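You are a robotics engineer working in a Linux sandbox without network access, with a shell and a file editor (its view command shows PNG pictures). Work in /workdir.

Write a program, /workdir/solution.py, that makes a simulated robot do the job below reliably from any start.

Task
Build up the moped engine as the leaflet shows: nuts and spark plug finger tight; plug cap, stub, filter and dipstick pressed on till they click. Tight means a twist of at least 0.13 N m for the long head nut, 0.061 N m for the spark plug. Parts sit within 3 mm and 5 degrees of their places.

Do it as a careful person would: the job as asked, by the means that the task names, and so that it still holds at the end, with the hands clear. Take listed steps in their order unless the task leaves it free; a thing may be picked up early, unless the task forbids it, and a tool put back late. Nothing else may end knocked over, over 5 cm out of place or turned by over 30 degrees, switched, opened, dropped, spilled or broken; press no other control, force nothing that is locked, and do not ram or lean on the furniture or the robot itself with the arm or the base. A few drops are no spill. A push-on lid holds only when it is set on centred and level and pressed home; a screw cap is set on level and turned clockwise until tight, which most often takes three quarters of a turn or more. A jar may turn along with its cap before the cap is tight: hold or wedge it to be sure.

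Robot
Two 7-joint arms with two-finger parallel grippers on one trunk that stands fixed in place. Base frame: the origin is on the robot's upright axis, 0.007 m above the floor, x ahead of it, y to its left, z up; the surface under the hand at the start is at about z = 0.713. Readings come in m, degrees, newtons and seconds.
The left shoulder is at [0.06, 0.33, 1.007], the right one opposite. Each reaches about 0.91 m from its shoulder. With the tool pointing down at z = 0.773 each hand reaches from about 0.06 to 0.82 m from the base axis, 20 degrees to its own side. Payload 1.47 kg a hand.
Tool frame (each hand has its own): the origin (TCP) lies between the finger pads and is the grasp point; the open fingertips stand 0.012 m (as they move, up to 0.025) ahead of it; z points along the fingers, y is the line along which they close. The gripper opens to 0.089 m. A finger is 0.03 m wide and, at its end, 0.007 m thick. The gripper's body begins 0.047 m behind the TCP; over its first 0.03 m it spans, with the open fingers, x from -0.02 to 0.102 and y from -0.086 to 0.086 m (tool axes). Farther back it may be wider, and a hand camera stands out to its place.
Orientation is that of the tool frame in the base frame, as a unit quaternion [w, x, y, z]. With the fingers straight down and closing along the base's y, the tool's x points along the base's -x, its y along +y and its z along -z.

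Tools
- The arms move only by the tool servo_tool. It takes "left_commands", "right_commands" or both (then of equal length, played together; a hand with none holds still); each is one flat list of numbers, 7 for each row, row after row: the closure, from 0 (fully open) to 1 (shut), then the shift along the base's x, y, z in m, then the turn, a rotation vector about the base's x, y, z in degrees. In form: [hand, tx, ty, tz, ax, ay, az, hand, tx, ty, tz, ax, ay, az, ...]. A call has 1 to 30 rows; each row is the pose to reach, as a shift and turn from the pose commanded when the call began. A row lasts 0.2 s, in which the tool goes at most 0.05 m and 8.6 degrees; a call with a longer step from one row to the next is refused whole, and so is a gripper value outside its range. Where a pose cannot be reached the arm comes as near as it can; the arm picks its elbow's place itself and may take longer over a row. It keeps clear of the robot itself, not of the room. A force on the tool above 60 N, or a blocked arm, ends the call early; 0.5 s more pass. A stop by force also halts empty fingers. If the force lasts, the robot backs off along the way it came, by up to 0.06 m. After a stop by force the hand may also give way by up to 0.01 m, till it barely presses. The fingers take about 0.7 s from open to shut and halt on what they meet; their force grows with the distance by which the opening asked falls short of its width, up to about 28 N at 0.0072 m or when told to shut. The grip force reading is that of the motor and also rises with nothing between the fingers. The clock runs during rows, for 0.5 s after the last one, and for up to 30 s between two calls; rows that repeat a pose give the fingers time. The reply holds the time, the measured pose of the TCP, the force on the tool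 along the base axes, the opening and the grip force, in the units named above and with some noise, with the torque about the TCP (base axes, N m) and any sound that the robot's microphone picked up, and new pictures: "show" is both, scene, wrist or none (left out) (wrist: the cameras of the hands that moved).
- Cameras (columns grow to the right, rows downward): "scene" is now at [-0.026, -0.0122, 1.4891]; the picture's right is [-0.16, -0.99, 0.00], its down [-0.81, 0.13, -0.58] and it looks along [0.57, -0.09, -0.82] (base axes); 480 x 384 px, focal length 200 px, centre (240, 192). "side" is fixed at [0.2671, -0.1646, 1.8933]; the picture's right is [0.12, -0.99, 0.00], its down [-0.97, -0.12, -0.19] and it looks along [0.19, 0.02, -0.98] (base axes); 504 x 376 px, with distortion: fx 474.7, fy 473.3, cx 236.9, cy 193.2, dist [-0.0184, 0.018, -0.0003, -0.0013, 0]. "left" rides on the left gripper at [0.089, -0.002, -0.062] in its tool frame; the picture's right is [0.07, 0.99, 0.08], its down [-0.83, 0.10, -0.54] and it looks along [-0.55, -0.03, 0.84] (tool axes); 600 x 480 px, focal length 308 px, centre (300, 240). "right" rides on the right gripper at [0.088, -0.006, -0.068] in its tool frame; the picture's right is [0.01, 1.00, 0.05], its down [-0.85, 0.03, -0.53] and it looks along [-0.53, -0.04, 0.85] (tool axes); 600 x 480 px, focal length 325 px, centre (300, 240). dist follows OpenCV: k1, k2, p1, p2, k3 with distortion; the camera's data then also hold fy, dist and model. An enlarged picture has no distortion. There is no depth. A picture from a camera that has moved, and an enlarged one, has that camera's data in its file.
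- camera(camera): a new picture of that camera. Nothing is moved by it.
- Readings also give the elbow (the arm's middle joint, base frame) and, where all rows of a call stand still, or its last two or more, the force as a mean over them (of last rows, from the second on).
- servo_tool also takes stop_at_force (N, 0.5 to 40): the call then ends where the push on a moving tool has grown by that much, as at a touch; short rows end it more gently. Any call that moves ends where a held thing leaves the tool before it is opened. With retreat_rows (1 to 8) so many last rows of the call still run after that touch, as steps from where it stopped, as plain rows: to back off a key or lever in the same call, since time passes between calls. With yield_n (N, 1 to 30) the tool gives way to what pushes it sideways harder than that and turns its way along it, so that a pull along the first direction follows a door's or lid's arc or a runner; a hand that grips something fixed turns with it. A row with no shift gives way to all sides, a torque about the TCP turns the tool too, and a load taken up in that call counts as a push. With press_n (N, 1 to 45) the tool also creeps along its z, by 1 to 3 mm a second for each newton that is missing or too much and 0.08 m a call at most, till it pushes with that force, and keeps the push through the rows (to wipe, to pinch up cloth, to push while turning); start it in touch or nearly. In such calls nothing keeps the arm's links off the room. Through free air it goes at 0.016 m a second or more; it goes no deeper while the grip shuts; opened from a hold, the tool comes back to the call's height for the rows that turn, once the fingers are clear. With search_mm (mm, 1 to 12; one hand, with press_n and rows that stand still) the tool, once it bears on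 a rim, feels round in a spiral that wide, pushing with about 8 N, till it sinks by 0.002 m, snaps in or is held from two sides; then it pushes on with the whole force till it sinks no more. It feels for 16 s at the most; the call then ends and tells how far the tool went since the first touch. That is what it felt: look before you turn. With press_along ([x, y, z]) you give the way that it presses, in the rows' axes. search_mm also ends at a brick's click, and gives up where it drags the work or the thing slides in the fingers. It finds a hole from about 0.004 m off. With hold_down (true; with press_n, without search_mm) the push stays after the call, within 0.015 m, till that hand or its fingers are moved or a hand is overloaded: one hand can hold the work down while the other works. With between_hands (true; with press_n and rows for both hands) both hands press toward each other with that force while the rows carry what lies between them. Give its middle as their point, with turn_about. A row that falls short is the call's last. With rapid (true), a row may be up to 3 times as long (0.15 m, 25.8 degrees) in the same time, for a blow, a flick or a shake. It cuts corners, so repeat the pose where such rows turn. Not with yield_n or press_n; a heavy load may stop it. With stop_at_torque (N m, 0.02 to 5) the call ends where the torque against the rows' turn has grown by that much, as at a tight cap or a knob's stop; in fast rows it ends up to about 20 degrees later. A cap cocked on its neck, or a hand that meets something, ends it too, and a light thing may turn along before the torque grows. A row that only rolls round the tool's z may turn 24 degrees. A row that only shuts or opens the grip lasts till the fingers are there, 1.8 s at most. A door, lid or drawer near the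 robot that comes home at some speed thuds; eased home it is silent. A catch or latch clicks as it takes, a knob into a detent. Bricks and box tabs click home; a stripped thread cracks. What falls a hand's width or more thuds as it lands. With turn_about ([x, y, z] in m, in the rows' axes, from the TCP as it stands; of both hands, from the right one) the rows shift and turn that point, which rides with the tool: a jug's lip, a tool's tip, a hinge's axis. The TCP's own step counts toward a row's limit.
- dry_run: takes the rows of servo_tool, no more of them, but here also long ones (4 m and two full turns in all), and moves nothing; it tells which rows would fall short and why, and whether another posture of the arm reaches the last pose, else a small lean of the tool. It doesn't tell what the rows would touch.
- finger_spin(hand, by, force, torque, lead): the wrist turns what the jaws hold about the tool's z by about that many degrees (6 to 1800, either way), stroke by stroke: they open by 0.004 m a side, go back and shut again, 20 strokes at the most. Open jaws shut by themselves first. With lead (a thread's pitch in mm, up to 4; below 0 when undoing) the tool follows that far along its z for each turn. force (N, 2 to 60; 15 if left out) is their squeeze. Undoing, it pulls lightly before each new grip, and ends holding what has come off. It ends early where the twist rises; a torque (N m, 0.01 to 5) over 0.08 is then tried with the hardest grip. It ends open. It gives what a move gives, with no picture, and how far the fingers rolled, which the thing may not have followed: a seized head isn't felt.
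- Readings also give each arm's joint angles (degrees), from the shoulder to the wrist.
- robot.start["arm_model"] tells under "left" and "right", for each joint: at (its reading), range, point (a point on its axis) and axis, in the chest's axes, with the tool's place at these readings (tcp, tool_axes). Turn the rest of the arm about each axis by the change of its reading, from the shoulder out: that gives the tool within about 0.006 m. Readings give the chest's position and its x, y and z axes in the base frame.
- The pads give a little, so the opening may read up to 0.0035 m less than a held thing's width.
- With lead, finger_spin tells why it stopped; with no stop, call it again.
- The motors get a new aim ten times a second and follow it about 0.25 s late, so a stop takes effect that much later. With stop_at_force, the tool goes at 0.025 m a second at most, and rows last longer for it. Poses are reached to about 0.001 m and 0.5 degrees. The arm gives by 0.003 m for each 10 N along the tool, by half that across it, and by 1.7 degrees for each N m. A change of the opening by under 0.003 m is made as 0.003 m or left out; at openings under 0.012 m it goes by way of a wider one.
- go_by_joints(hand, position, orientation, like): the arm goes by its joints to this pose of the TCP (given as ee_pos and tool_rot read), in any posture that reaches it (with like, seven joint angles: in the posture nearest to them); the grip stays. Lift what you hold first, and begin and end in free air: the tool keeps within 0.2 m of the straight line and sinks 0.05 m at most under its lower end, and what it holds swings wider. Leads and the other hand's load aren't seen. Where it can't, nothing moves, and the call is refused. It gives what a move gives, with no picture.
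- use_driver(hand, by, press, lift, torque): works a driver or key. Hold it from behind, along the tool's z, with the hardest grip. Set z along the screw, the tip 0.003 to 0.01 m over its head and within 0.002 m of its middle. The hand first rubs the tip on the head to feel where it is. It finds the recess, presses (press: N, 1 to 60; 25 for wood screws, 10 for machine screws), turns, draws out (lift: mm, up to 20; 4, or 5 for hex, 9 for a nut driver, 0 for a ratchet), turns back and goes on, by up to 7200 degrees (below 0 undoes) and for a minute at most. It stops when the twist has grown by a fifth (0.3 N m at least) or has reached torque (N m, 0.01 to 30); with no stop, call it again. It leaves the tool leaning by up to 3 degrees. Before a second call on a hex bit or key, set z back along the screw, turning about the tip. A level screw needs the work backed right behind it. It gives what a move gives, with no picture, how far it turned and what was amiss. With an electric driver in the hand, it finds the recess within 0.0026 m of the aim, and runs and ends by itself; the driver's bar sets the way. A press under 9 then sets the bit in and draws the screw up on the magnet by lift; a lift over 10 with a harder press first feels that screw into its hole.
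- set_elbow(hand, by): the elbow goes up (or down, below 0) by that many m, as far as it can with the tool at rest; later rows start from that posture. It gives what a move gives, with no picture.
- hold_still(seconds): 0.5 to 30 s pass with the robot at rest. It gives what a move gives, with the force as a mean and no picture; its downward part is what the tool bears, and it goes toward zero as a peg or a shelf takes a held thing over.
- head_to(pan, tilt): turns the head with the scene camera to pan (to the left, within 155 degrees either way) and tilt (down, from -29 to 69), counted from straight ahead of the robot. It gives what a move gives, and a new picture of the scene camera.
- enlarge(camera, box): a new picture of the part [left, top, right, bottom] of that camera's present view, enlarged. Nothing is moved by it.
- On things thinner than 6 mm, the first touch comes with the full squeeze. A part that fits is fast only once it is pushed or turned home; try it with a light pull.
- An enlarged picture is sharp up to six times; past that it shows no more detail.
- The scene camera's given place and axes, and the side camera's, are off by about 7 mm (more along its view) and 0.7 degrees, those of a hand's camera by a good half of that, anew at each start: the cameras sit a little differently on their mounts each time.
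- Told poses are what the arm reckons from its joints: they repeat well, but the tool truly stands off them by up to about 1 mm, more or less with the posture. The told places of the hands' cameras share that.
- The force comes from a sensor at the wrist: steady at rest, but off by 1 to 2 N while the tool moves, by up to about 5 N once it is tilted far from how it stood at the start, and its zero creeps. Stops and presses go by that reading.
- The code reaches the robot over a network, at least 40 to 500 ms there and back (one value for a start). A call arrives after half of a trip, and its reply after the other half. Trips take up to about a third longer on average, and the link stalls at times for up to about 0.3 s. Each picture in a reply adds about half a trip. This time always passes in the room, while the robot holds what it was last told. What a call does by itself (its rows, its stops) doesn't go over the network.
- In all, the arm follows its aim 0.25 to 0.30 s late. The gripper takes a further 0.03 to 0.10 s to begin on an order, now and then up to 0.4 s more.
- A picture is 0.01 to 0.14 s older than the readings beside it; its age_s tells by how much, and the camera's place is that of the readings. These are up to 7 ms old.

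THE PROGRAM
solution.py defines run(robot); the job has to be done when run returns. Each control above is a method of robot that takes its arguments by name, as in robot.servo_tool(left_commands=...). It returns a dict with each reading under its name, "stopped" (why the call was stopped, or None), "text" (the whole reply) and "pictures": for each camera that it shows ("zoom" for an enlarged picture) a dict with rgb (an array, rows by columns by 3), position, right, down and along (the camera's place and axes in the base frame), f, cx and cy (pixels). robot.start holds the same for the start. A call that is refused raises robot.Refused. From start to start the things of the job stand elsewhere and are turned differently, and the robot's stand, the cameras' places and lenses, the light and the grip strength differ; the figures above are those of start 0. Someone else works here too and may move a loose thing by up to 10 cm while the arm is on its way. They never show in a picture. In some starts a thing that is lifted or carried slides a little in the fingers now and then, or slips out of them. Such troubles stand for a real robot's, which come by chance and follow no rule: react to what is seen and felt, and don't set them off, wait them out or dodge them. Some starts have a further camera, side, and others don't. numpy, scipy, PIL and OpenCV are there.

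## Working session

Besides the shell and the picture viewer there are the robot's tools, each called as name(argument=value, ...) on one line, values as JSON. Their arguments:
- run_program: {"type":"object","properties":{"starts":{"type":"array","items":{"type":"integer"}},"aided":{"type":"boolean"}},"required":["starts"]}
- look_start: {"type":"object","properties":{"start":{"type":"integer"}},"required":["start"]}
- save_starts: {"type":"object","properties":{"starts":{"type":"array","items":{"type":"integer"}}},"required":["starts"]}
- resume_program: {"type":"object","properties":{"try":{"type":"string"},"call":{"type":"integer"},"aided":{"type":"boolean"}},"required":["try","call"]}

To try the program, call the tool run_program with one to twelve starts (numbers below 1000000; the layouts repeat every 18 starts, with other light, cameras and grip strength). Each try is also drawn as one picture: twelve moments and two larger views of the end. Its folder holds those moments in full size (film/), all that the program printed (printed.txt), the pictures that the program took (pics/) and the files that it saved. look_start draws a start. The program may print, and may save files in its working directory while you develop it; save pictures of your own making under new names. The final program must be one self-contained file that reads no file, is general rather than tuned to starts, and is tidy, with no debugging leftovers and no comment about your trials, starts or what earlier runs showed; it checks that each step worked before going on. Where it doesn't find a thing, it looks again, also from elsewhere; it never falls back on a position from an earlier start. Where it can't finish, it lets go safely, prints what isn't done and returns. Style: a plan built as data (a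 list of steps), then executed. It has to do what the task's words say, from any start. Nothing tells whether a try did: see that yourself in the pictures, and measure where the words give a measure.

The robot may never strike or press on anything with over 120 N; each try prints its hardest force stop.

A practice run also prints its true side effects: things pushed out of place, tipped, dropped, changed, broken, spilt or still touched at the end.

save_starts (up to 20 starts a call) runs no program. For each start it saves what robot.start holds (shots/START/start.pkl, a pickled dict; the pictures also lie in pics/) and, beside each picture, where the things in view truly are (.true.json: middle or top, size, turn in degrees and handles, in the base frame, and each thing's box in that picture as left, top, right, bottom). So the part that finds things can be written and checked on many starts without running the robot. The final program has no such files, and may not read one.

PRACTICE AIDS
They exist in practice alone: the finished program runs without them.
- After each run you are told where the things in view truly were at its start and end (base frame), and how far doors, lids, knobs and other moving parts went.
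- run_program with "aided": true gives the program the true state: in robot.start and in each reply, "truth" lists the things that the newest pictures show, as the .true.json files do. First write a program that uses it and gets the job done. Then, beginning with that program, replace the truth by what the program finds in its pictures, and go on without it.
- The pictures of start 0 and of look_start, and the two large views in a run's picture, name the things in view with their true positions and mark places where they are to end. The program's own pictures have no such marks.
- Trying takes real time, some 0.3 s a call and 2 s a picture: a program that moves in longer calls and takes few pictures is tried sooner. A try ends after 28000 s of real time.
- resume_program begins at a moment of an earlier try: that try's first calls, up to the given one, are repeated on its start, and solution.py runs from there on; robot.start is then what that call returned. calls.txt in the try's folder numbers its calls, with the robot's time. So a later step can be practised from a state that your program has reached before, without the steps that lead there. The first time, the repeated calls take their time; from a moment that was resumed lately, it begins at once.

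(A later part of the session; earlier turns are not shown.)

View /workdir/tmp/a.png

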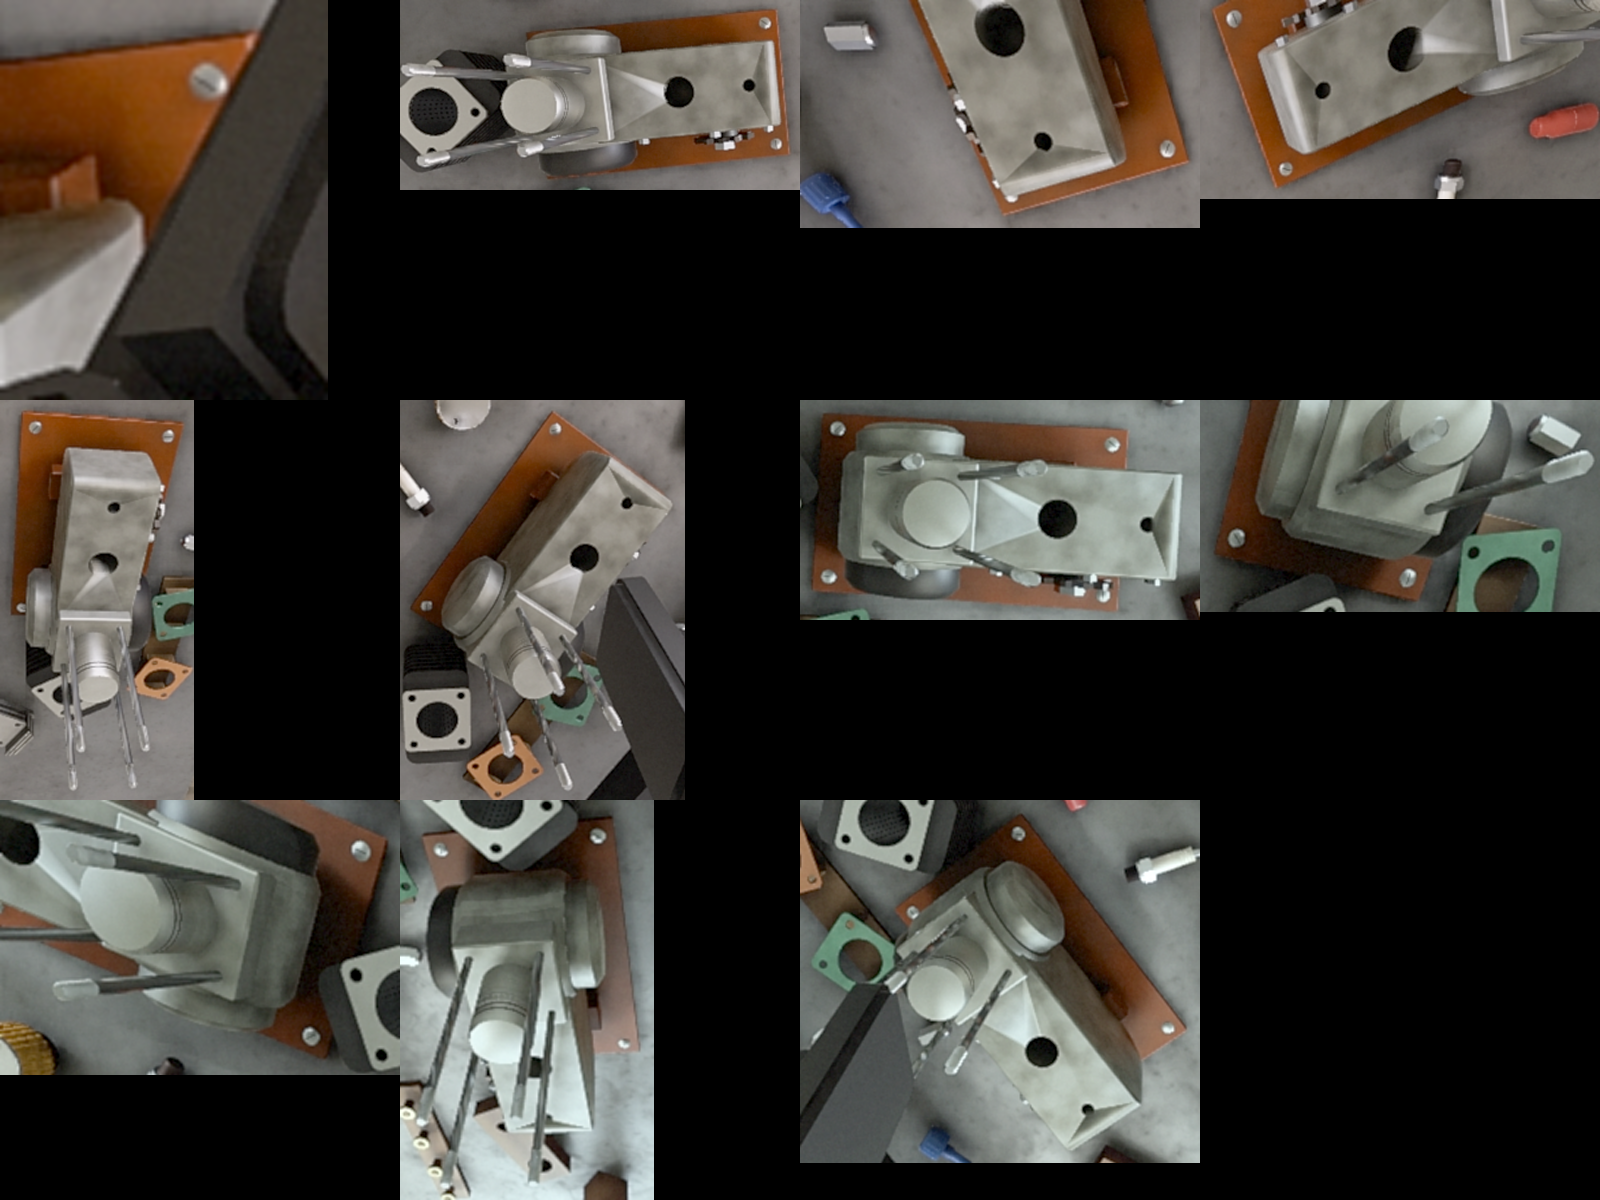

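```bash
cd /workdir && cat src/70_arm.py && cat dev/t_eng.py
```

```text
# ---------------------------------------------------------------- moving an arm

OPENING, SQUEEZE = 9 * MM, 12 * MM
FULL_PUSH = 45
LET_SLIP = "left the tool"
CHANCE = np.random.default_rng(0)


class Slipped(Trouble):
    """What the hand held has left it."""


class Refusal(Trouble):
    """The robot would not do as it was asked."""


def between(A, B, share):
    """The pose that far along the straight way from A to B."""
    change = Rotation.from_rotvec(share * turn_between(A, B), degrees=True).as_matrix()
    return pose(change @ A[:3, :3], A[:3, 3] + share * (B - A)[:3, 3])


def shortest_path(nodes, is_free):
    """The postures that lead from the first node to the second along free edges, if there are any."""
    lengths = abs(nodes[:, None] - nodes).max(2) + 0.2 * norm(nodes[:, None] - nodes, axis=2) + 40
    free, path = set(), [0]
    while path[-1] != 1:
        a, b = path[-1], dijkstra(lengths, indices=1, return_predecessors=True)[1][path[-1]]
        if b < 0:
            return []
        if (a, b) in free or is_free(np.linspace(nodes[a], nodes[b], int(lengths[a, b] / 5))):
            free.add((a, b))
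            path.append(b)
        else:
            lengths[a, b] = lengths[b, a] = np.inf
            path = [0]
    return list(nodes[path[1:]])


def closure(gap):
    return float(np.clip(1 - gap / FULL_GAP, 0, 1))


class Arm:
    """One arm with its hand and camera: what it last read, and the ways to move it."""

    def __init__(self, robot, bench, name):
        self.robot, self.bench, self.name, self.side = robot, bench, name, 1 if name == "left" else -1
        start = robot.start
        self.chain = Chain(start["arm_model"][name], pose(np.transpose(start["chest axes"]), start["chest position"]))
        self.read(start)
        self.lens = start["pictures"][name]
        self.mounts, self.fix = [inv(self.tool) @ told_pose(self.lens)], np.eye(4)
        self.eye = tuple(self.mounts[0][:3, 3])
        self.aim, self.closure, self.parked = self.tool, closure(self.gap), self.bulk()
        self.held = self.grip = self.held_width = self.other = self.ground = None

    def read(self, reply):
        self.joints, self.force, self.torque, self.gap, (w, x, y, z), position = (
            np.array(reply[f"{self.name}_{key}"])[()]
            for key in ("joint angles", "wrist_force", "torque", "finger_gap", "tool_rot", "ee_pos"))
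        self.force = np.array(reply.get(f"{self.name}_mean force", self.force))
        self.tool = pose(Rotation.from_quat([x, y, z, w]).as_matrix(), position)
        for sound in re.findall("click|snap|pop", str(reply.get("heard"))):
            self.bench.clicked = sound != "pop"

    def call(self, control, aim=None, **arguments):
        """Runs a control and tells why it stopped early, if it did. Keeps track of the aim and of what is held."""
        try:
            reply = getattr(self.robot, control)(**arguments)
        except self.robot.Refused as refusal:
            raise Refusal(f"the {self.name} arm refused: {refusal}")
        self.read(reply)
        stopped = reply["stopped"] or ""
        if LET_SLIP in stopped:
            self.read(self.robot.hold_still(seconds=0.5))
        arrived = aim is not None and not stopped and norm((aim - self.tool)[:3, 3]) < 2 * MM
        self.aim = between(aim, self.tool, 0.4) if arrived else self.tool
        if self.held:
            self.held.pose = self.tool @ self.grip
            if self.gap < self.held_width - 5 * MM:
                part, self.held = self.held, None
                part.pose = raised(part.pose, self.bench.height - part.bottom)
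                raise Slipped(f"the {part.kind.name} slipped out")
        return stopped

    # ---- looking

    @property
    def mount(self):
        """The camera's told pose in the tool frame."""
        mounts = np.array(self.mounts)
        return pose(Rotation.from_matrix(mounts[:, :3, :3]).mean().as_matrix(), mounts[:, :3, 3].mean(0))

    def adjust(self, views, correction):
        """Corrects the camera's pose, for these views and all later ones."""
        self.fix = self.fix @ correction
        for view in views:
            view.camera = view.camera @ correction

    def look(self, points=None):
        """A view from where the hand is: the whole picture, or as much of it as shows the points."""
        if points is None:
            picture = self.robot.camera(camera=self.name)["pictures"][self.name]
        else:
            whole = View(self.lens, self.tool @ self.mount @ self.fix)
            pixels = whole.project(points)
            half = whole.size * np.clip((np.ptp(pixels, axis=0) / whole.size).max(), 0.2, 1) / 2
            middle = ((pixels.min(0) + pixels.max(0)) / 2).clip(half, whole.size - half)
            box = np.r_[middle - half, middle + half].round(2).tolist()
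            picture = self.robot.enlarge(camera=self.name, box=box)["pictures"]["zoom"]
        self.mounts.append(inv(self.tool) @ told_pose(picture))
        self.tool = told_pose(picture) @ inv(self.mount)
        fingers = Thing(finger_shape(self.gap), self.tool)
        return View(picture, told_pose(picture) @ self.fix, [fingers], None if points is None else self.ground)

    # ---- room to move

    def hand(self, gap, part=None, grip=None):
        """The hand, with a part in it, as balls in the tool frame."""
        group = hand_balls(round(gap, 4), self.eye)
        if part is None:
            return group
        load = balls(part.shape.corners.min(0) / MM, part.shape.corners.max(0) / MM + 8 * Z, 4)
        return np.r_[group, carried(grip[None], load)[0]]

    def bulk(self):
        """The arm with its hand, as it stands, as a few balls."""
        return np.r_[self.chain.links(self.joints[None])[0, :, :4], [[*apply(self.tool, -0.07 * Z), 0.11]]]

    def link_crowding(self, joints):
        """How near the arm's links come to the room and to the other, parked arm, for each link in each posture."""
        links, others = self.chain.links(joints), self.other.parked
        gaps = norm(links[:, :, None, :3] - others[:, :3], axis=3) - others[:, 3] - links[:, :, None, 3]
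        return np.maximum(self.bench.crowding(links, [self.held]), 1 - gaps.min(2) / 0.15)

    def postures(self, ways):
        """For each way, a list of tool poses, the easiest joint angles to begin it in, and how hard it is then."""
        ways = np.array(ways)
        index, first = self.chain.postures(ways[:, 0])
        joints, hardness = first, np.zeros(len(index))
        for k in range(ways.shape[1] if len(index) else 0):
            joints, reached = self.chain.solve(ways[index, k], joints)
            hardness = np.max([hardness, self.chain.strain(joints), self.link_crowding(joints).max(1), ~reached], 0)
        cost = np.where(hardness < 0.8, hardness ** 2, np.inf)
        cost += abs(first[:, 2]) / 500 + abs(first[:, 4]) / 1000 + abs(first - self.joints).max(1, initial=0) / 1500
        chosen, costs = np.zeros((len(ways), 7)), np.full(len(ways), np.inf)
        order = np.argsort(-cost)
        chosen[index[order]], costs[index[order]] = first[order], cost[order]
        return chosen, costs

    def costs(self, ways, gap, but=()):
        """How awkward each of the ways is for the hand, so far open, and for the arm; infinite if impossible."""
        ways, hand = np.array(ways), self.hand(gap)
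        costs, live = np.zeros(len(ways)), np.arange(len(ways))
        for poses in ways.transpose(1, 0, 2, 3)[::-1]:
            costs[live] = np.maximum(costs[live], self.bench.crowding(carried(poses[live], hand), but).max(1))
            live = live[costs[live] < 0.85]
        total = np.full(len(ways), np.inf)
        if len(live):
            total[live] = costs[live] ** 2 + self.postures(ways[live])[1]
        return total

    def lifted(self, joints):
        """Postures with the hand higher than in this one, and nearer to the shoulder where it has to be."""
        T = self.chain.forward(joints[None])[0][0]
        inward = unit((self.chain.shoulder - T[:3, 3]) * (1, 1, 0))
        found = []
        for rise in (0.06, 0.16, max(0.22, self.bench.height + 0.4 - T[2, 3])):
            targets = np.array([shift(rise * Z + by * inward) @ T for by in (0, 0.04, 0.1, 0.18, -0.08)])
            options, reached = self.chain.solve(targets, np.tile(joints, (len(targets), 1)), swivel=0)
            found += list(options[reached & (self.chain.strain(options) < 0.75)][:1])
        return found

    def route(self, goal):
        """Postures that lead to the goal through free air, with as much room as can be had."""
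        hand = self.hand(self.gap, self.held, self.grip).copy()
        hand[:, 4] = 50 * MM

        def crowding(joints):
            poses = self.chain.forward(joints)[0]
            return np.c_[self.link_crowding(joints), self.bench.crowding(carried(poses, hand), [self.held]).max(1)]

        ends = np.array([self.joints, goal])
        near, far = map(self.lifted, ends)
        nodes = [*ends, *near, *far]
        for one, other in itertools.permutations(near[-1:] + far[-1:], 2):
            nodes += [np.r_[one[:4], other[4:]], np.r_[other[0], one[1:]]]
        for end, swing in itertools.product(ends, (*ends[:, 0], 25, 50)):
            nodes.append(np.r_[swing, -30, 0, 115, end[4:]])
        at_ends = crowding(ends)
        for tolerable in (0.5, 0.6, 0.7) if at_ends[1].max() < 0.97 else ():
            allowed = np.maximum(at_ends.max(0) + 0.02, tolerable)
            path = shortest_path(np.array(nodes), lambda steps: (crowding(steps) <= allowed).all())
            if path:
                return path
            for end in ends:
                beside = end + CHANCE.normal(0, 15, (80, 7))
                beside = beside[self.chain.strain(beside) < 0.75]
                nodes += list(beside[np.argsort(crowding(beside).max(1) + crowding((beside + end) / 2).max(1))[:5]])
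        raise Trouble(f"the {self.name} arm has no free way")

    # ---- moves

    def swing(self, goal, splits=4):
        """Goes to a posture by the joints; in halves if that is refused or the tool would stray far on the way."""
        poses = self.chain.forward(np.linspace(self.joints, goal, 15))[0]
        places = poses[:, :3, 3]
        if (norm(places - np.linspace(places[0], places[-1], 15), axis=1).max() < 0.16
                and places[:, 2].min() > places[[0, -1], 2].min() - 0.035):
            x, y, z, w = Rotation.from_matrix(poses[-1, :3, :3]).as_quat().tolist()
            with suppress(Refusal):
                stopped = self.call("go_by_joints", poses[-1], hand=self.name, position=places[-1].tolist(),
                                    orientation=[w, x, y, z], like=goal.tolist())
                if LET_SLIP not in stopped:
                    return self.check(stopped)
        if not splits:
            raise Trouble(f"the {self.name} arm found no way")
        self.swing((self.joints + goal) / 2, splits - 1)
        self.swing(goal, splits - 1)

    def travel(self, *way):
        """Goes through free air to the first of these poses, in a posture that suits the later ones too."""
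        (goal,), (cost,) = self.postures([way])
        if np.isinf(cost):
            raise Trouble(f"the place is out of the {self.name} arm's reach")
        for joints in self.route(goal):
            self.swing(joints)

    def park(self):
        ways = [[shift(0.24, y * self.side, 1.15) @ turn(Z, 180) @ DOWN] for y in (0.32, 0.27, 0.22, 0.17)]
        if all(norm(way[0] - self.tool) > 0.05 for way in ways):
            self.travel(*ways[np.argmin(self.postures(ways)[1] + 0.4 * np.arange(4))])
        self.parked = self.bulk()

    def check(self, stopped):
        if stopped:
            raise Trouble(f"the {self.name} arm {stopped}")

    def servo(self, poses, **options):
        rows = [[self.closure, *(T - self.aim)[:3, 3], *turn_between(self.aim, T)] for T in poses]
        options[f"{self.name}_commands"] = np.ravel(rows).round(5).tolist()
        return self.call("servo_tool", poses[-1], **options)

    def straight(self, goal, speed, **options):
        """Goes straight to a pose, and on past a stop for a lost thing if nothing has been lost."""
        for _ in range(3):
            rows = max(norm((goal - self.aim)[:3, 3]) / (0.2 * speed), norm(turn_between(self.aim, goal)) / 7, 1)
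            shares = np.linspace(0, 1, min(int(np.ceil(rows)), 30) + 1)[1:]
            stopped = self.servo([between(self.aim, goal, share) for share in shares], **options)
            if LET_SLIP not in stopped:
                break
        return stopped

    def move(self, goal):
        self.check(self.straight(goal, 0.025, stop_at_force=15))

    def feel(self, goal, force=4, speed=0.025):
        """Goes straight toward a pose, and tells whether something was in the way."""
        return bool(self.straight(goal, speed, stop_at_force=force))

    def bear_down(self, force, rows, aside=0, **options):
        """Steps aside and creeps down till the hand pushes with that force. For more than a full push, rows sink."""
        sink = max(force - FULL_PUSH, 0) * 0.2 * MM * Z
        return self.servo([shift(aside - k * sink) @ self.aim for k in range(rows)], press_n=min(force, FULL_PUSH),
                          press_along=[0, 0, -1], **options)

    def push_till_click(self, most):
        """Pushes down harder and harder, and eases off. The aim leads by as much as the arm gives sideways."""
        start, lead, before = self.tool, 0, 10
        for force in (10, 15, 20, 26, 33, most, 3):
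            if force < before or not self.bench.clicked:
                astray = apply(self.tool - start, fingertip(self.gap) * Z) * (1, 1, 0)
                aside = (lead - astray) * force / before - lead
                lead, before = 0 if self.bear_down(force, 9, aside, yield_n=4) else lead + aside, force
                print("   bore", force, (apply(self.tool - start, fingertip(0) * Z) / MM).round(1), self.force.round())  #D

    def shove(self, home):
        """Pushes down toward a pose, as hard as it takes, and eases off. Tells whether the hand has got there."""
        self.feel(raised(home, -4 * MM), 6, 0.012)
        for force in (12, 20, 28, 36, 45, 45):
            if (self.tool - home)[2, 3] > 1.5 * MM:
                self.bear_down(force, 15, yield_n=2)
                print("  shoved", force, ((self.tool - home)[:3, 3] / MM).round(1))  #D
        self.bear_down(3, 12, yield_n=2)
        print("  eased", ((self.tool - home)[:3, 3] / MM).round(1))  #D
        return abs((self.tool - home)[2, 3]) < 2.8 * MM

    def set_gap(self, gap):
        self.closure = closure(gap)
        self.straight(self.aim, 1)

    def pinch(self, gap):
        """Shuts the fingers while they bear lightly on what is below them."""
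        self.bear_down(5, 8)
        self.closure = closure(gap)
        self.bear_down(5, 8)

    def take(self, part):
        self.held, self.grip, self.held_width = part, inv(self.tool) @ part.pose, self.gap

    def release(self):
        self.held = None
        self.set_gap(self.held_width + OPENING)


exec(open('/workdir/dev/t_clean.py').read())
ims=[]
for run in sys.argv[1:]:
  job,V=survey_of(run); b=job.bench
  EX=[Shape(solids=[s],size=b.size) for s in (block(202, 63, 4, 89, at=(61, 0)), apply(shift(120,0,50)@turn(X,90),lathe((22,36),(22,46))), block(24,84,4,20,at=(122,0)))]
  C=apply(b.engine.pose,block(130,140,0,90,at=(115,0))*b.size)
  for v in V:
    px=v.project(C); lo=np.maximum(px.min(0),0).astype(int); hi=np.minimum(px.max(0),v.size).astype(int); e=apply(inv(b.engine.pose),v.eye)
    if (hi-lo).min()>0.8*np.ptp(px,axis=0).min() and ((C-v.eye)@v.camera[:3,2]>0).all() and abs(e[1])>0.35*e[2]:
        im=v.rgb[lo[1]:hi[1],lo[0]:hi[0]]; s=400/max(im.shape[:2]); im=cv2.resize((255*(im/255.)**0.65).astype('u1'),None,fx=s,fy=s,interpolation=cv2.INTER_CUBIC)
        for sh,col in zip(EX,[(0,255,0),(255,0,255),(0,255,255)]):
            if sh is EX[1] and e[1]>0: continue
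            for u,w in (outline(sh,b.engine.pose,v,150)[1]+0.5-lo)*s: cv2.circle(im,(int(u),int(w)),1,col,-1)
        ims.append((abs(e[1])/norm(e)**2,im))
sheet([i for _,i in sorted(ims,key=lambda x:-x[0])[:12]],4)
```

```bash
cd /workdir && cat src/40_parts.py src/60_body.py src/80_plan.py
```

```text
# ---------------------------------------------------------------- the kit (mm, at its nominal size)

STUDS = [(-24, -22), (24, 22), (-24, 22), (24, -22)]
STUD_TOP, DECK, CASE_TOP = 207.5, 100, 90
INTAKE, BARE_CASE, OIL_HOLE = (86, 0), (113, 0), (140, 0)
PEGS, PEG_TOP, RIB_TOP = [(0, -69), (0, -23), (0, 23), (0, 69)], 16, 15.6
BARREL_FINS = [block(96, 60, z, z + 2.6, 11.6) for z in np.arange(13.4, 63, 6.7)]
HEAD_FINS = [block(2.3, w, 7, 32, at=(s * x, 0)) for s in (-1, 1) for x, w in ((36.5, 55), (41.5, 51), (46.5, 45.4))]


def holes(bore, radius, z):
    """The mouths of a bore and of the holes for the studs; those at a part's foot face down."""
    return [mouth[::1 if z else -1] for mouth in (disc(bore, z, 48), *(disc(radius, z, at=stud) for stud in STUDS))]


ENGINE = dict(
    solids=[block(235, 140, 0, 4, at=(57.5, 0)), block(122, 65.3, 89, CASE_TOP, at=(95, 0)),
            block(68.4, 61.5, 85, 99), lathe((17.8, DECK), (17.8, 142.4), (17.2, 143.4)),
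            *(lathe((2.7, DECK), (2.7, 192), (3, 192), (3, 206), (2, STUD_TOP), sides=16, at=s) for s in STUDS)],
    bulk=[block(202, 63, 4, 89, at=(61, 0)),
          apply(shift(0, 0, 50) @ turn(X, 90), lathe((38, -52), (38, 53), (33, 58)))],
    marks=[disc(11.9, CASE_TOP, at=INTAKE), disc(4.3, CASE_TOP, at=OIL_HOLE),
           *(disc(4.9, 6, 16, (x, y)) for x in (-48, 163) for y in (-58, 58))])

# hue: None for bare metal; period: the turn (degrees) after which it looks alike, 0 if it is round;
# ring: radius and height of the round edge that gives it away when it stands; face: those of a circle of its hue;
# rests: the ways it may be found, as its tilt and the height of what it rests on.
Kind = namedtuple("Kind", "name hue period ring face rests drawing")

BASE_GASKET = Kind("base gasket", 175, 180, (20, 1.5), (24, 1.5), [(0, RIB_TOP), (0, 0), (0, 7)], dict(
    solids=[block(68.1, 58.1, 0, 1.5, 5.3)], marks=holes(20, 4, 1.5)))
HEAD_GASKET = Kind("copper head gasket", 43, 180, (20, 1.5), (24, 1.5), [(0, RIB_TOP), (0, 0), (0, 7)], dict(
    solids=[block(64.1, 58.1, 0, 1.5, 5.3)], marks=holes(20, 4, 1.5)))
BARREL = Kind("cylinder barrel", None, 180, (19.6, 66), (25, 66), [(0, 0), (90, 0), (180, 0)], dict(
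    solids=[block(96.2, 60.1, 61, 62.9, 11.6)], bulk=[block(62, 60, 0, 66, 5.4), block(95, 59.5, 10, 61, 12)],
    marks=[*holes(19.6, 3.9, 66), slab(62.2, 60.1, 66, 5.4)], tipped=dict(
        solids=[block(67.5, 60, 0, 8, 5.4), *BARREL_FINS, block(62, 60, 63, 66, 5.4)], bulk=[lathe((24, 6), (24, 63))],
        marks=[*holes(19.6, 3.9, 66), *holes(19.6, 3.9, 0)], tipped=dict(
            solids=[block(67.5, 60, 0, 8, 5.4), BARREL_FINS[0]], bulk=[block(95, 59.5, 16, 63, 12)],
            marks=holes(19.6, 3.9, 0)))))
HEAD = Kind("cylinder head", None, 180, (7, 22), (14, 22), [(0, 0), (90, 0), (180, 0)], dict(
    solids=HEAD_FINS, bulk=[block(66, 60, 0, 22, 6), block(95.4, 60, 2, 5, 10)],
    marks=[*holes(7.1, 3.9, 22), slab(66.1, 60.1, 22, 6), slab(95.6, 60.1, 5, 10)], tipped=dict(
        solids=[block(95.6, 60, 0, 6, 10), block(66, 60, 11.5, 14, 6), block(66, 60, 19, 22, 6), *HEAD_FINS],
        bulk=[lathe((20, 6), (20, 19))], marks=[*holes(7.1, 3.9, 22), *holes(7.1, 3.9, 0)])))
WASHER = Kind("washer", 62, 0, (7.65, 4), (6, 4), [(0, 0), (0, 5), (0, PEG_TOP), (90, 0)], dict(
    solids=[lathe((7.65, 0), (7.65, 4))], marks=[disc(4.1, 4)]))
NUT = Kind("head nut", None, 60, (6.8, 22), (2, 13), [(90, 0), (0, 0), (90, 5)], dict(
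    solids=[lathe((7.5, 0), (7.5, 22.1), sides=6), lathe((6.3, 21.5), (5.75, 24.6), (3.3, 26.5))],
    marks=[disc(3.3, 0)[::-1]]))
PLUG = Kind("spark plug", None, 0, (6, 59), (2, 42), [(95, 0), (0, 0), (0, 6)], dict(
    solids=[lathe((5.6, 0), (6.5, 1), (6.5, 13), (9.5, 13), (9.5, 16)), lathe((6, 24), (6, 59), (2.7, 59), (2.7, 66))],
    bulk=[lathe((10, 16), (10, 24))]))
CAP = Kind("plug cap", 24, 0, (7, 43), (4, 22), [(90, 0), (0, 0), (180, 0)], dict(
    solids=[lathe((10.2, 0), (10.2, 29.8), (7.5, 34), (7.5, 41.8), (6, 44))], marks=[disc(8, 0)[::-1]]))
DIPSTICK = Kind("dipstick", 238, 0, (10, 48), (4, 40), [(90, 0), (0, 6), (180, 0)], dict(
    solids=[lathe((2.4, 0), (3.45, 2), (3.45, 18.6), (4.75, 21.9), (4.75, 30), (10.6, 30), (10.6, 47.2), (9, 49))]))
STUB = Kind("intake stub", None, 0, (6.9, 29), (14, 19), [(0, 0), (0, 6), (40, 0), (134, 0), (90, 0), (180, 0)], dict(
    solids=[lathe((7, 0), (11.9, 4.9), (11.9, 9.6), (18, 9.6), (18, 19.4), (9.9, 19.4), (9.9, 25), (8.8, 29))],
    marks=[disc(6.9, 29)]))
FILTER = Kind("air filter", None, 0, (21.9, 46), (10, 46), [(0, 0), (90, 0), (180, 0)], dict(
    solids=[lathe((14, 0), (14, 15.4), (21.9, 15.4), (21.9, 46))]))

DRILLED_BLOCK = Kind("drilled block", 47, 180, None, (10, 17), [(0, 0), (90, 0)], dict(solids=[block(40, 115, 0, 17)]))
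CUBE = Kind("wooden cube", 47, 90, None, (13, 36), [(0, 0)], dict(solids=[block(35.5, 35.5, 0, 35.5)]))
PEG_BOARD = Kind("peg board", 47, 180, None, (10, 5), [(0, 0)], dict(
    solids=[block(32, 180, 0, 5)], bulk=[lathe((5, 5), (5, PEG_TOP), sides=12, at=peg) for peg in PEGS],
    marks=[disc(7.65, PEG_TOP + 4, at=peg) for peg in PEGS]))
GASKET_REST = Kind("gasket rest", 47, 180, None, (12, 6), [(0, 0)], dict(
    solids=[block(40, 193, 0, 6), *(block(32, 8, 6, RIB_TOP, at=(0, y)) for y in (-80, -27, 27, 80))]))

# What is on the bench, and how many of each; the plainer to see, the earlier it is looked for.
KIT = [(BARREL, 1), (BASE_GASKET, 1), (HEAD_GASKET, 1), (GASKET_REST, 1), (HEAD, 1), (FILTER, 1), (PEG_BOARD, 1),
       (WASHER, 4), (DRILLED_BLOCK, 1), (CUBE, 1), (CAP, 1), (DIPSTICK, 1), (PLUG, 1), (STUB, 1), (NUT, 4)]

LEAFLET = dict(solids=[apply(turn(Y, 25), block(3, 420, 0, 310))], bulk=[block(190, 420, 0, 3, at=(95, 0))])
TABLE = dict(bulk=[block(700, 1200, -30, 0)], marks=[slab(700, 1200, 0)])
WALLS = dict(bulk=[block(3000, 1000, -1000, 2000, at=(0, 1095)), block(1000, 3000, -1000, 2000, at=(845, 0))])
STAND = dict(bulk=[block(400, 960, 0, 745, at=(-40, 0)), lathe((35, 0), (35, 1550), at=(-60, 0)),
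                   *(lathe((62, 700), (62, 900), at=(60, y)) for y in (-330, 330))])


class Thing:
    """Something in the room: its shape and where it was last seen. A part has a kind, too."""

    def __init__(self, shape, at, kind=None):
        self.shape, self.pose, self.kind = shape, at, kind

    @property
    def middle(self):
        return apply(self.pose, self.shape.middle)

    @property
    def top(self):
        return apply(self.pose, self.shape.corners)[:, 2].max()

    @property
    def bottom(self):
        return apply(self.pose, self.shape.corners)[:, 2].min()

    @property
    def tilt(self):
        return angle(self.pose[:3, 2], Z)

    @property
    def is_flat(self):
        return self.shape.middle[2] < MM

    @property
    def is_squat(self):
        """Whether it falls onto its base when it is let go half way over."""
        return self.shape.middle[2] < 0.6 * self.shape.corners[:, 1].max()

    @property
    def is_rack(self):
        return self.kind and not self.kind.ring

    def distance(self, points):
        return self.shape.distance(apply(inv(self.pose), points))

    def lies_in(self, other):
        """Whether its upper end is within the other thing, so that they cannot both be there."""
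        height = self.shape.corners[:, 2].max()
        return other.distance(apply(self.pose, [0.85 * height * Z]))[0] < min(height / 2, 2 * MM)

    def hides(self, points, eye, margin):
        back = inv(self.pose)
        return self.shape.hides(apply(back, points), apply(back, eye), margin)


def is_casting(kind):
    return kind is BARREL or kind is HEAD


def attitudes(kind, *tilts):
    """The ways that such a thing may rest, at these tilts or at any: a casting may lie on its side or its end."""
    return [turn(Y, tilt) @ turn(Z, spin) for tilt in tilts or sorted({tilt for tilt, _ in kind.rests})
            for spin in ((90, 0) if tilt == 90 and is_casting(kind) else (0,))]


def rolls(kind):
    """The turns about its own axis that such a part may take in the fingers or on its seat, if they show."""
    return [turn(Z, by) for by in (range(-30, 30, 5) if kind is NUT else [0])]


def resting(shape, turned, level=0):
    """The pose of a shape that rests, so turned, at that level with its middle over the origin."""
    T = pose(turned[:3, :3]) @ shift(-shape.middle)
    return raised(T, level - Thing(shape, T).bottom)


# ---------------------------------------------------------------- the robot's body

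FULL_GAP = 88.7 * MM
HALF_FINGER, JAW_DEPTH = 15 * MM, 38 * MM


def fingertip(gap):
    """How far the fingertips stand ahead of the TCP at this opening."""
    return np.sqrt(0.055 ** 2 - (gap / 2 - 0.0089) ** 2) - 0.0308


def finger_boxes(gap):
    """Both fingers as boxes in the tool frame: low corner, high corner and the room that each should have (mm)."""
    g, t = gap / 2 / MM, fingertip(gap) / MM
    one = [((-15, g, t - 9), (15, g + 7, t), 4), ((-15, g, t - 42), (15, g + 13, t - 9), 5),
           ((-15, g, t - 54), (15, g + 26, t - 42), 7), ((-10, g, -95), (10, 0.8 * g + 52, t - 54), 10)]
    return one + [((a[0], -b[1], a[2]), (b[0], -a[1], b[2]), room) for a, b, room in one]


PALM_BOXES = [((-20, -52, -90), (20, 52, -47), 10), ((-38, -55, -150), (38, 55, -77), 12),
              ((-52, -25, -125), (-25, 25, -85), 12)]


def balls(low, high, room, finest=12):
    """A box as balls along its surface: rows of centre, radius and the room that it should have (m)."""
    low, high = np.array(low, float), np.array(high, float)
    radius = min((high - low).min() / 2, finest)
    counts = np.ceil((high - low - 2 * radius) / (1.5 * radius + 2) - 1e-6).astype(int) + 1
    index = np.indices(counts).reshape(3, -1).T
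    index = index[((index == 0) | (index == counts - 1)).any(1)]
    centres = low + radius + index / np.maximum(counts - 1, 1) * (high - low - 2 * radius)
    return np.c_[centres, np.tile((radius, room), (len(centres), 1))] * MM


@lru_cache
def hand_balls(gap, eye):
    stalk = np.c_[np.linspace((30 * MM, 0, -115 * MM), eye, 8), np.tile((8 * MM, 12 * MM), (8, 1))]
    return np.concatenate([*(balls(*box, finest=box[2] - 2) for box in finger_boxes(gap)),
                           *(balls(*box) for box in PALM_BOXES), stalk, [[*eye, 21 * MM, 12 * MM]]])


@lru_cache
def finger_shape(gap):
    return Shape(bulk=[block(b[0] - a[0], b[1] - a[1], a[2], b[2], at=((a[0] + b[0]) / 2, (a[1] + b[1]) / 2))
                       for a, b, _ in finger_boxes(gap) + PALM_BOXES[:1]], size=MM)


def carried(poses, group):
    """A group of balls at each of the poses."""
    moved = np.tile(group, (len(poses), 1, 1))
    moved[..., :3] = group[:, :3] @ poses[:, :3, :3].transpose(0, 2, 1) + poses[:, None, :3, 3]
    return moved


class Chain:
    """An arm's kinematics, worked out for many sets of joint angles at once."""

    # Balls round the links: the joint that each is counted from, its offsets along joint axes, and its radius (mm).
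    LINKS = [(0, {2: 80, 1: 60}, 60), (0, {2: 160, 1: 15}, 62), (0, {2: 230}, 58), (3, {}, 58), (3, {3: -65}, 58),
             (4, {4: -320, 3: -65}, 55), (4, {4: -260, 3: -40}, 55), (4, {4: -200, 3: -15}, 55),
             (4, {4: -140, 5: -20}, 55), (4, {4: -80, 5: -70}, 48), (4, {5: -65}, 55), (4, {}, 55),
             (6, {6: -90}, 52), (6, {6: -30}, 58)]

    # The elbow's angle at which the hand comes to the shoulder.
    FOLDED = 165

    def __init__(self, model, chest):
        self.at = np.array(model["at"])
        self.low, self.high = np.array(model["range"]).T
        self.high[3] = min(self.high[3], self.FOLDED)
        self.points, self.axes = apply(chest, model["point"]), unit(model["axis"]) @ chest[:3, :3].T
        self.tool = chest @ pose(Rotation.from_matrix(np.transpose(model["tool_axes"])).as_matrix(), model["tcp"])
        self.shoulder, self.sense = self.points[0], np.sign(self.axes[0, 2])

    def forward(self, joints):
        """The tool's poses, and the joints' points and axes."""
        T = np.tile(np.eye(4), (len(joints), 1, 1))
        points, axes = [], []
        for point, axis, by in zip(self.points, self.axes, np.radians(joints - self.at).T[:, :, None, None]):
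            points.append(T[:, :3, :3] @ point + T[:, :3, 3])
            axes.append(T[:, :3, :3] @ axis)
            cross = np.cross(np.eye(3), axis)
            T[:, :3, :3] = T[:, :3, :3] @ (np.eye(3) + np.sin(by) * cross + (1 - np.cos(by)) * (cross @ cross))
            T[:, :3, 3] = points[-1] - T[:, :3, :3] @ point
        return T @ self.tool, np.stack(points, 1), np.stack(axes, 1)

    def rates(self, joints):
        T, points, axes = self.forward(joints)
        return T, np.concatenate([np.cross(axes, T[:, None, :3, 3] - points), 0.25 * axes], 2)

    def solve(self, targets, joints, swivel=1.0, rounds=30):
        """Joint angles near the given ones that reach the targets, and whether they do."""
        joints, busy = np.array(joints, float), np.arange(len(joints))
        for _ in range(rounds):
            T, rates = self.rates(joints[busy])
            error = np.c_[targets[busy, :3, 3] - T[:, :3, 3], 0.25 * np.radians(turn_between(T, targets[busy]))]
            rates[:, 2] *= swivel
            step = rates @ np.linalg.solve(rates.transpose(0, 2, 1) @ rates + 1e-4 * np.eye(6), error[..., None])
            step = np.degrees(step[..., 0])
            joints[busy] += step / np.maximum(1, abs(step[:, :6]).max(1, keepdims=True) / 20)
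            joints[:, :6] = joints.clip(self.low + 4, self.high - 4)[:, :6]
            busy = busy[norm(error, axis=1) > 0.3 * MM]
            if not len(busy):
                break
        return joints, ~np.isin(np.arange(len(joints)), busy)

    def postures(self, targets):
        """Ways to reach the targets: for each the number of its target, and its joint angles."""
        wrists = targets[:, :3, 3] - 0.25 * targets[:, :3, 2] - self.shoulder
        seeds = np.array([(k, self.sense * heading(wrist) - swivel, 10, swivel, 100, roll, bend, 0)
                          for k, wrist in enumerate(wrists) if norm(wrist) < 0.73
                          for swivel in (0, -22, 22, -50, 50)
                          for roll, bend in ((0, 70), (0, -30), (-100, 60), (100, 60))]).reshape(-1, 8)
        index = seeds[:, 0].astype(int)
        if not len(index):
            return index, seeds[:, 1:]
        joints, reached = self.solve(targets[index], seeds[:, 1:], swivel=0)
        joints[:, 6] = (joints[:, 6] + 180) % 360 - 180
        index, joints = index[reached], joints[reached]
        distinct = np.unique(np.c_[index, joints // 15], axis=0, return_index=True)[1]
        return index[distinct], joints[distinct]

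    def strain(self, joints):
        """0 for an easy posture, 1 where a joint is at its end or the arm can hardly move some way."""
        slack = np.minimum(joints - self.low, self.high - joints).min(1)
        agility = np.linalg.svd(self.rates(joints)[1], compute_uv=False)[:, -1]
        return np.maximum(1 - slack / 20, 1 - agility / 0.1).clip(0)

    def links(self, joints):
        _, points, axes = self.forward(joints)
        links = np.zeros((len(joints), len(self.LINKS), 5))
        for k, (joint, offsets, radius) in enumerate(self.LINKS):
            links[:, k, :3] = points[:, joint] + sum(self.sense * by * MM * axes[:, a] for a, by in offsets.items())
            links[:, k, 3:] = radius * MM, 60 * MM
        return links


# ---------------------------------------------------------------- the plan (mm in the engine's frame)

# How a part is held: at which heights, how wide it is there, how far the fingertips reach past that,
# how far the hand may lean, how hard it may push (N), how far it is turned from the part's sides (degrees),
# and how far it may be off the part's middle.
Hold = namedtuple("Hold", "heights width depth lean push skew offsets", defaults=[8, 0, [0]])

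# A part is slid down the studs by level fingers, so far open along the engine and across it.
Slide = namedtuple("Slide", "gaps")

# A part is pushed down the studs by the fingertips, that far apart, on its top, which lies at that height.
Push = namedtuple("Push", "height gap")

# A part is screwed with the fingertips at that height on it, on a thread of that pitch, up to that twist (N m).
Screw = namedtuple("Screw", "height pitch torque")

# A part is pressed on its top, which lies at that height, till it clicks.
Press = namedtuple("Press", "height")

# seat: where the part ends; mouth: the height at which it meets what it goes onto;
# loose: how far above its seat it is guided well enough to be let go; fasten: what is done to it then.
Step = namedtuple("Step", "kind hold seat mouth loose fasten", defaults=[None])

PLAN = [
    Step(BASE_GASKET, Hold([0.75], 58, 5, 30), (0, 0, DECK), STUD_TOP, 60, Slide((52, 56.5))),
    Step(BARREL, Hold([58], 60, 8, 30, 16), (0, 0, 101.5), STUD_TOP, 2, Push(66, 44)),
    Step(HEAD_GASKET, Hold([0.75], 58, 4, 20), (0, 0, 167.5), STUD_TOP, 9, Push(1.5, 44)),
    Step(HEAD, Hold([14], 60, 7, 30), (0, 0, 169), STUD_TOP, 2, Push(22, 20)),
    *(Step(WASHER, Hold([2], 15.3, 3, 10), (*stud, 191), STUD_TOP, 12) for stud in STUDS),
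    *(Step(NUT, Hold([16, 20], 15, 7, 55), (*stud, 195), STUD_TOP, 8, Screw(11, 1, 0.2)) for stud in STUDS),
    Step(PLUG, Hold([48, 54], 12, 7, 55), (0, 0, 179), 191, 7, Screw(46, 1.25, 0.12)),
    Step(CAP, Hold([18, 24], 20.4, 9, 55), (0, 0, 228), 238, 4, Press(44)),
    Step(STUB, Hold([16], 36, 4, 30), (*INTAKE, 80.4), CASE_TOP, 4, Press(29)),
    Step(DIPSTICK, Hold([40, 46], 21.2, 8, 55), (*OIL_HOLE, 60), CASE_TOP, 10, Press(49)),
    Step(FILTER, Hold([34], 43.8, 9, 30), (*INTAKE, 99.8), 109.4, 4, Press(46)),
]

# Tool poses from which the left hand surveys the table, as x, y, z, yaw and lean; the right hand mirrors them.
SURVEY = [(0.36, 0.42, 1.05, 180, 35), (0.6, 0.42, 1.05, 180, 35), (0.66, 0.12, 1.08, 180, 38),
          (0.38, 0.1, 1.05, 180, 28), (0.5, 0.2, 1.05, 100, 10), (0.45, 0.24, 1.08, 20, 5),
          (0.5, 0.22, 1.05, 260, 0), (0.58, 0.03, 1.08, 230, 20)]
```

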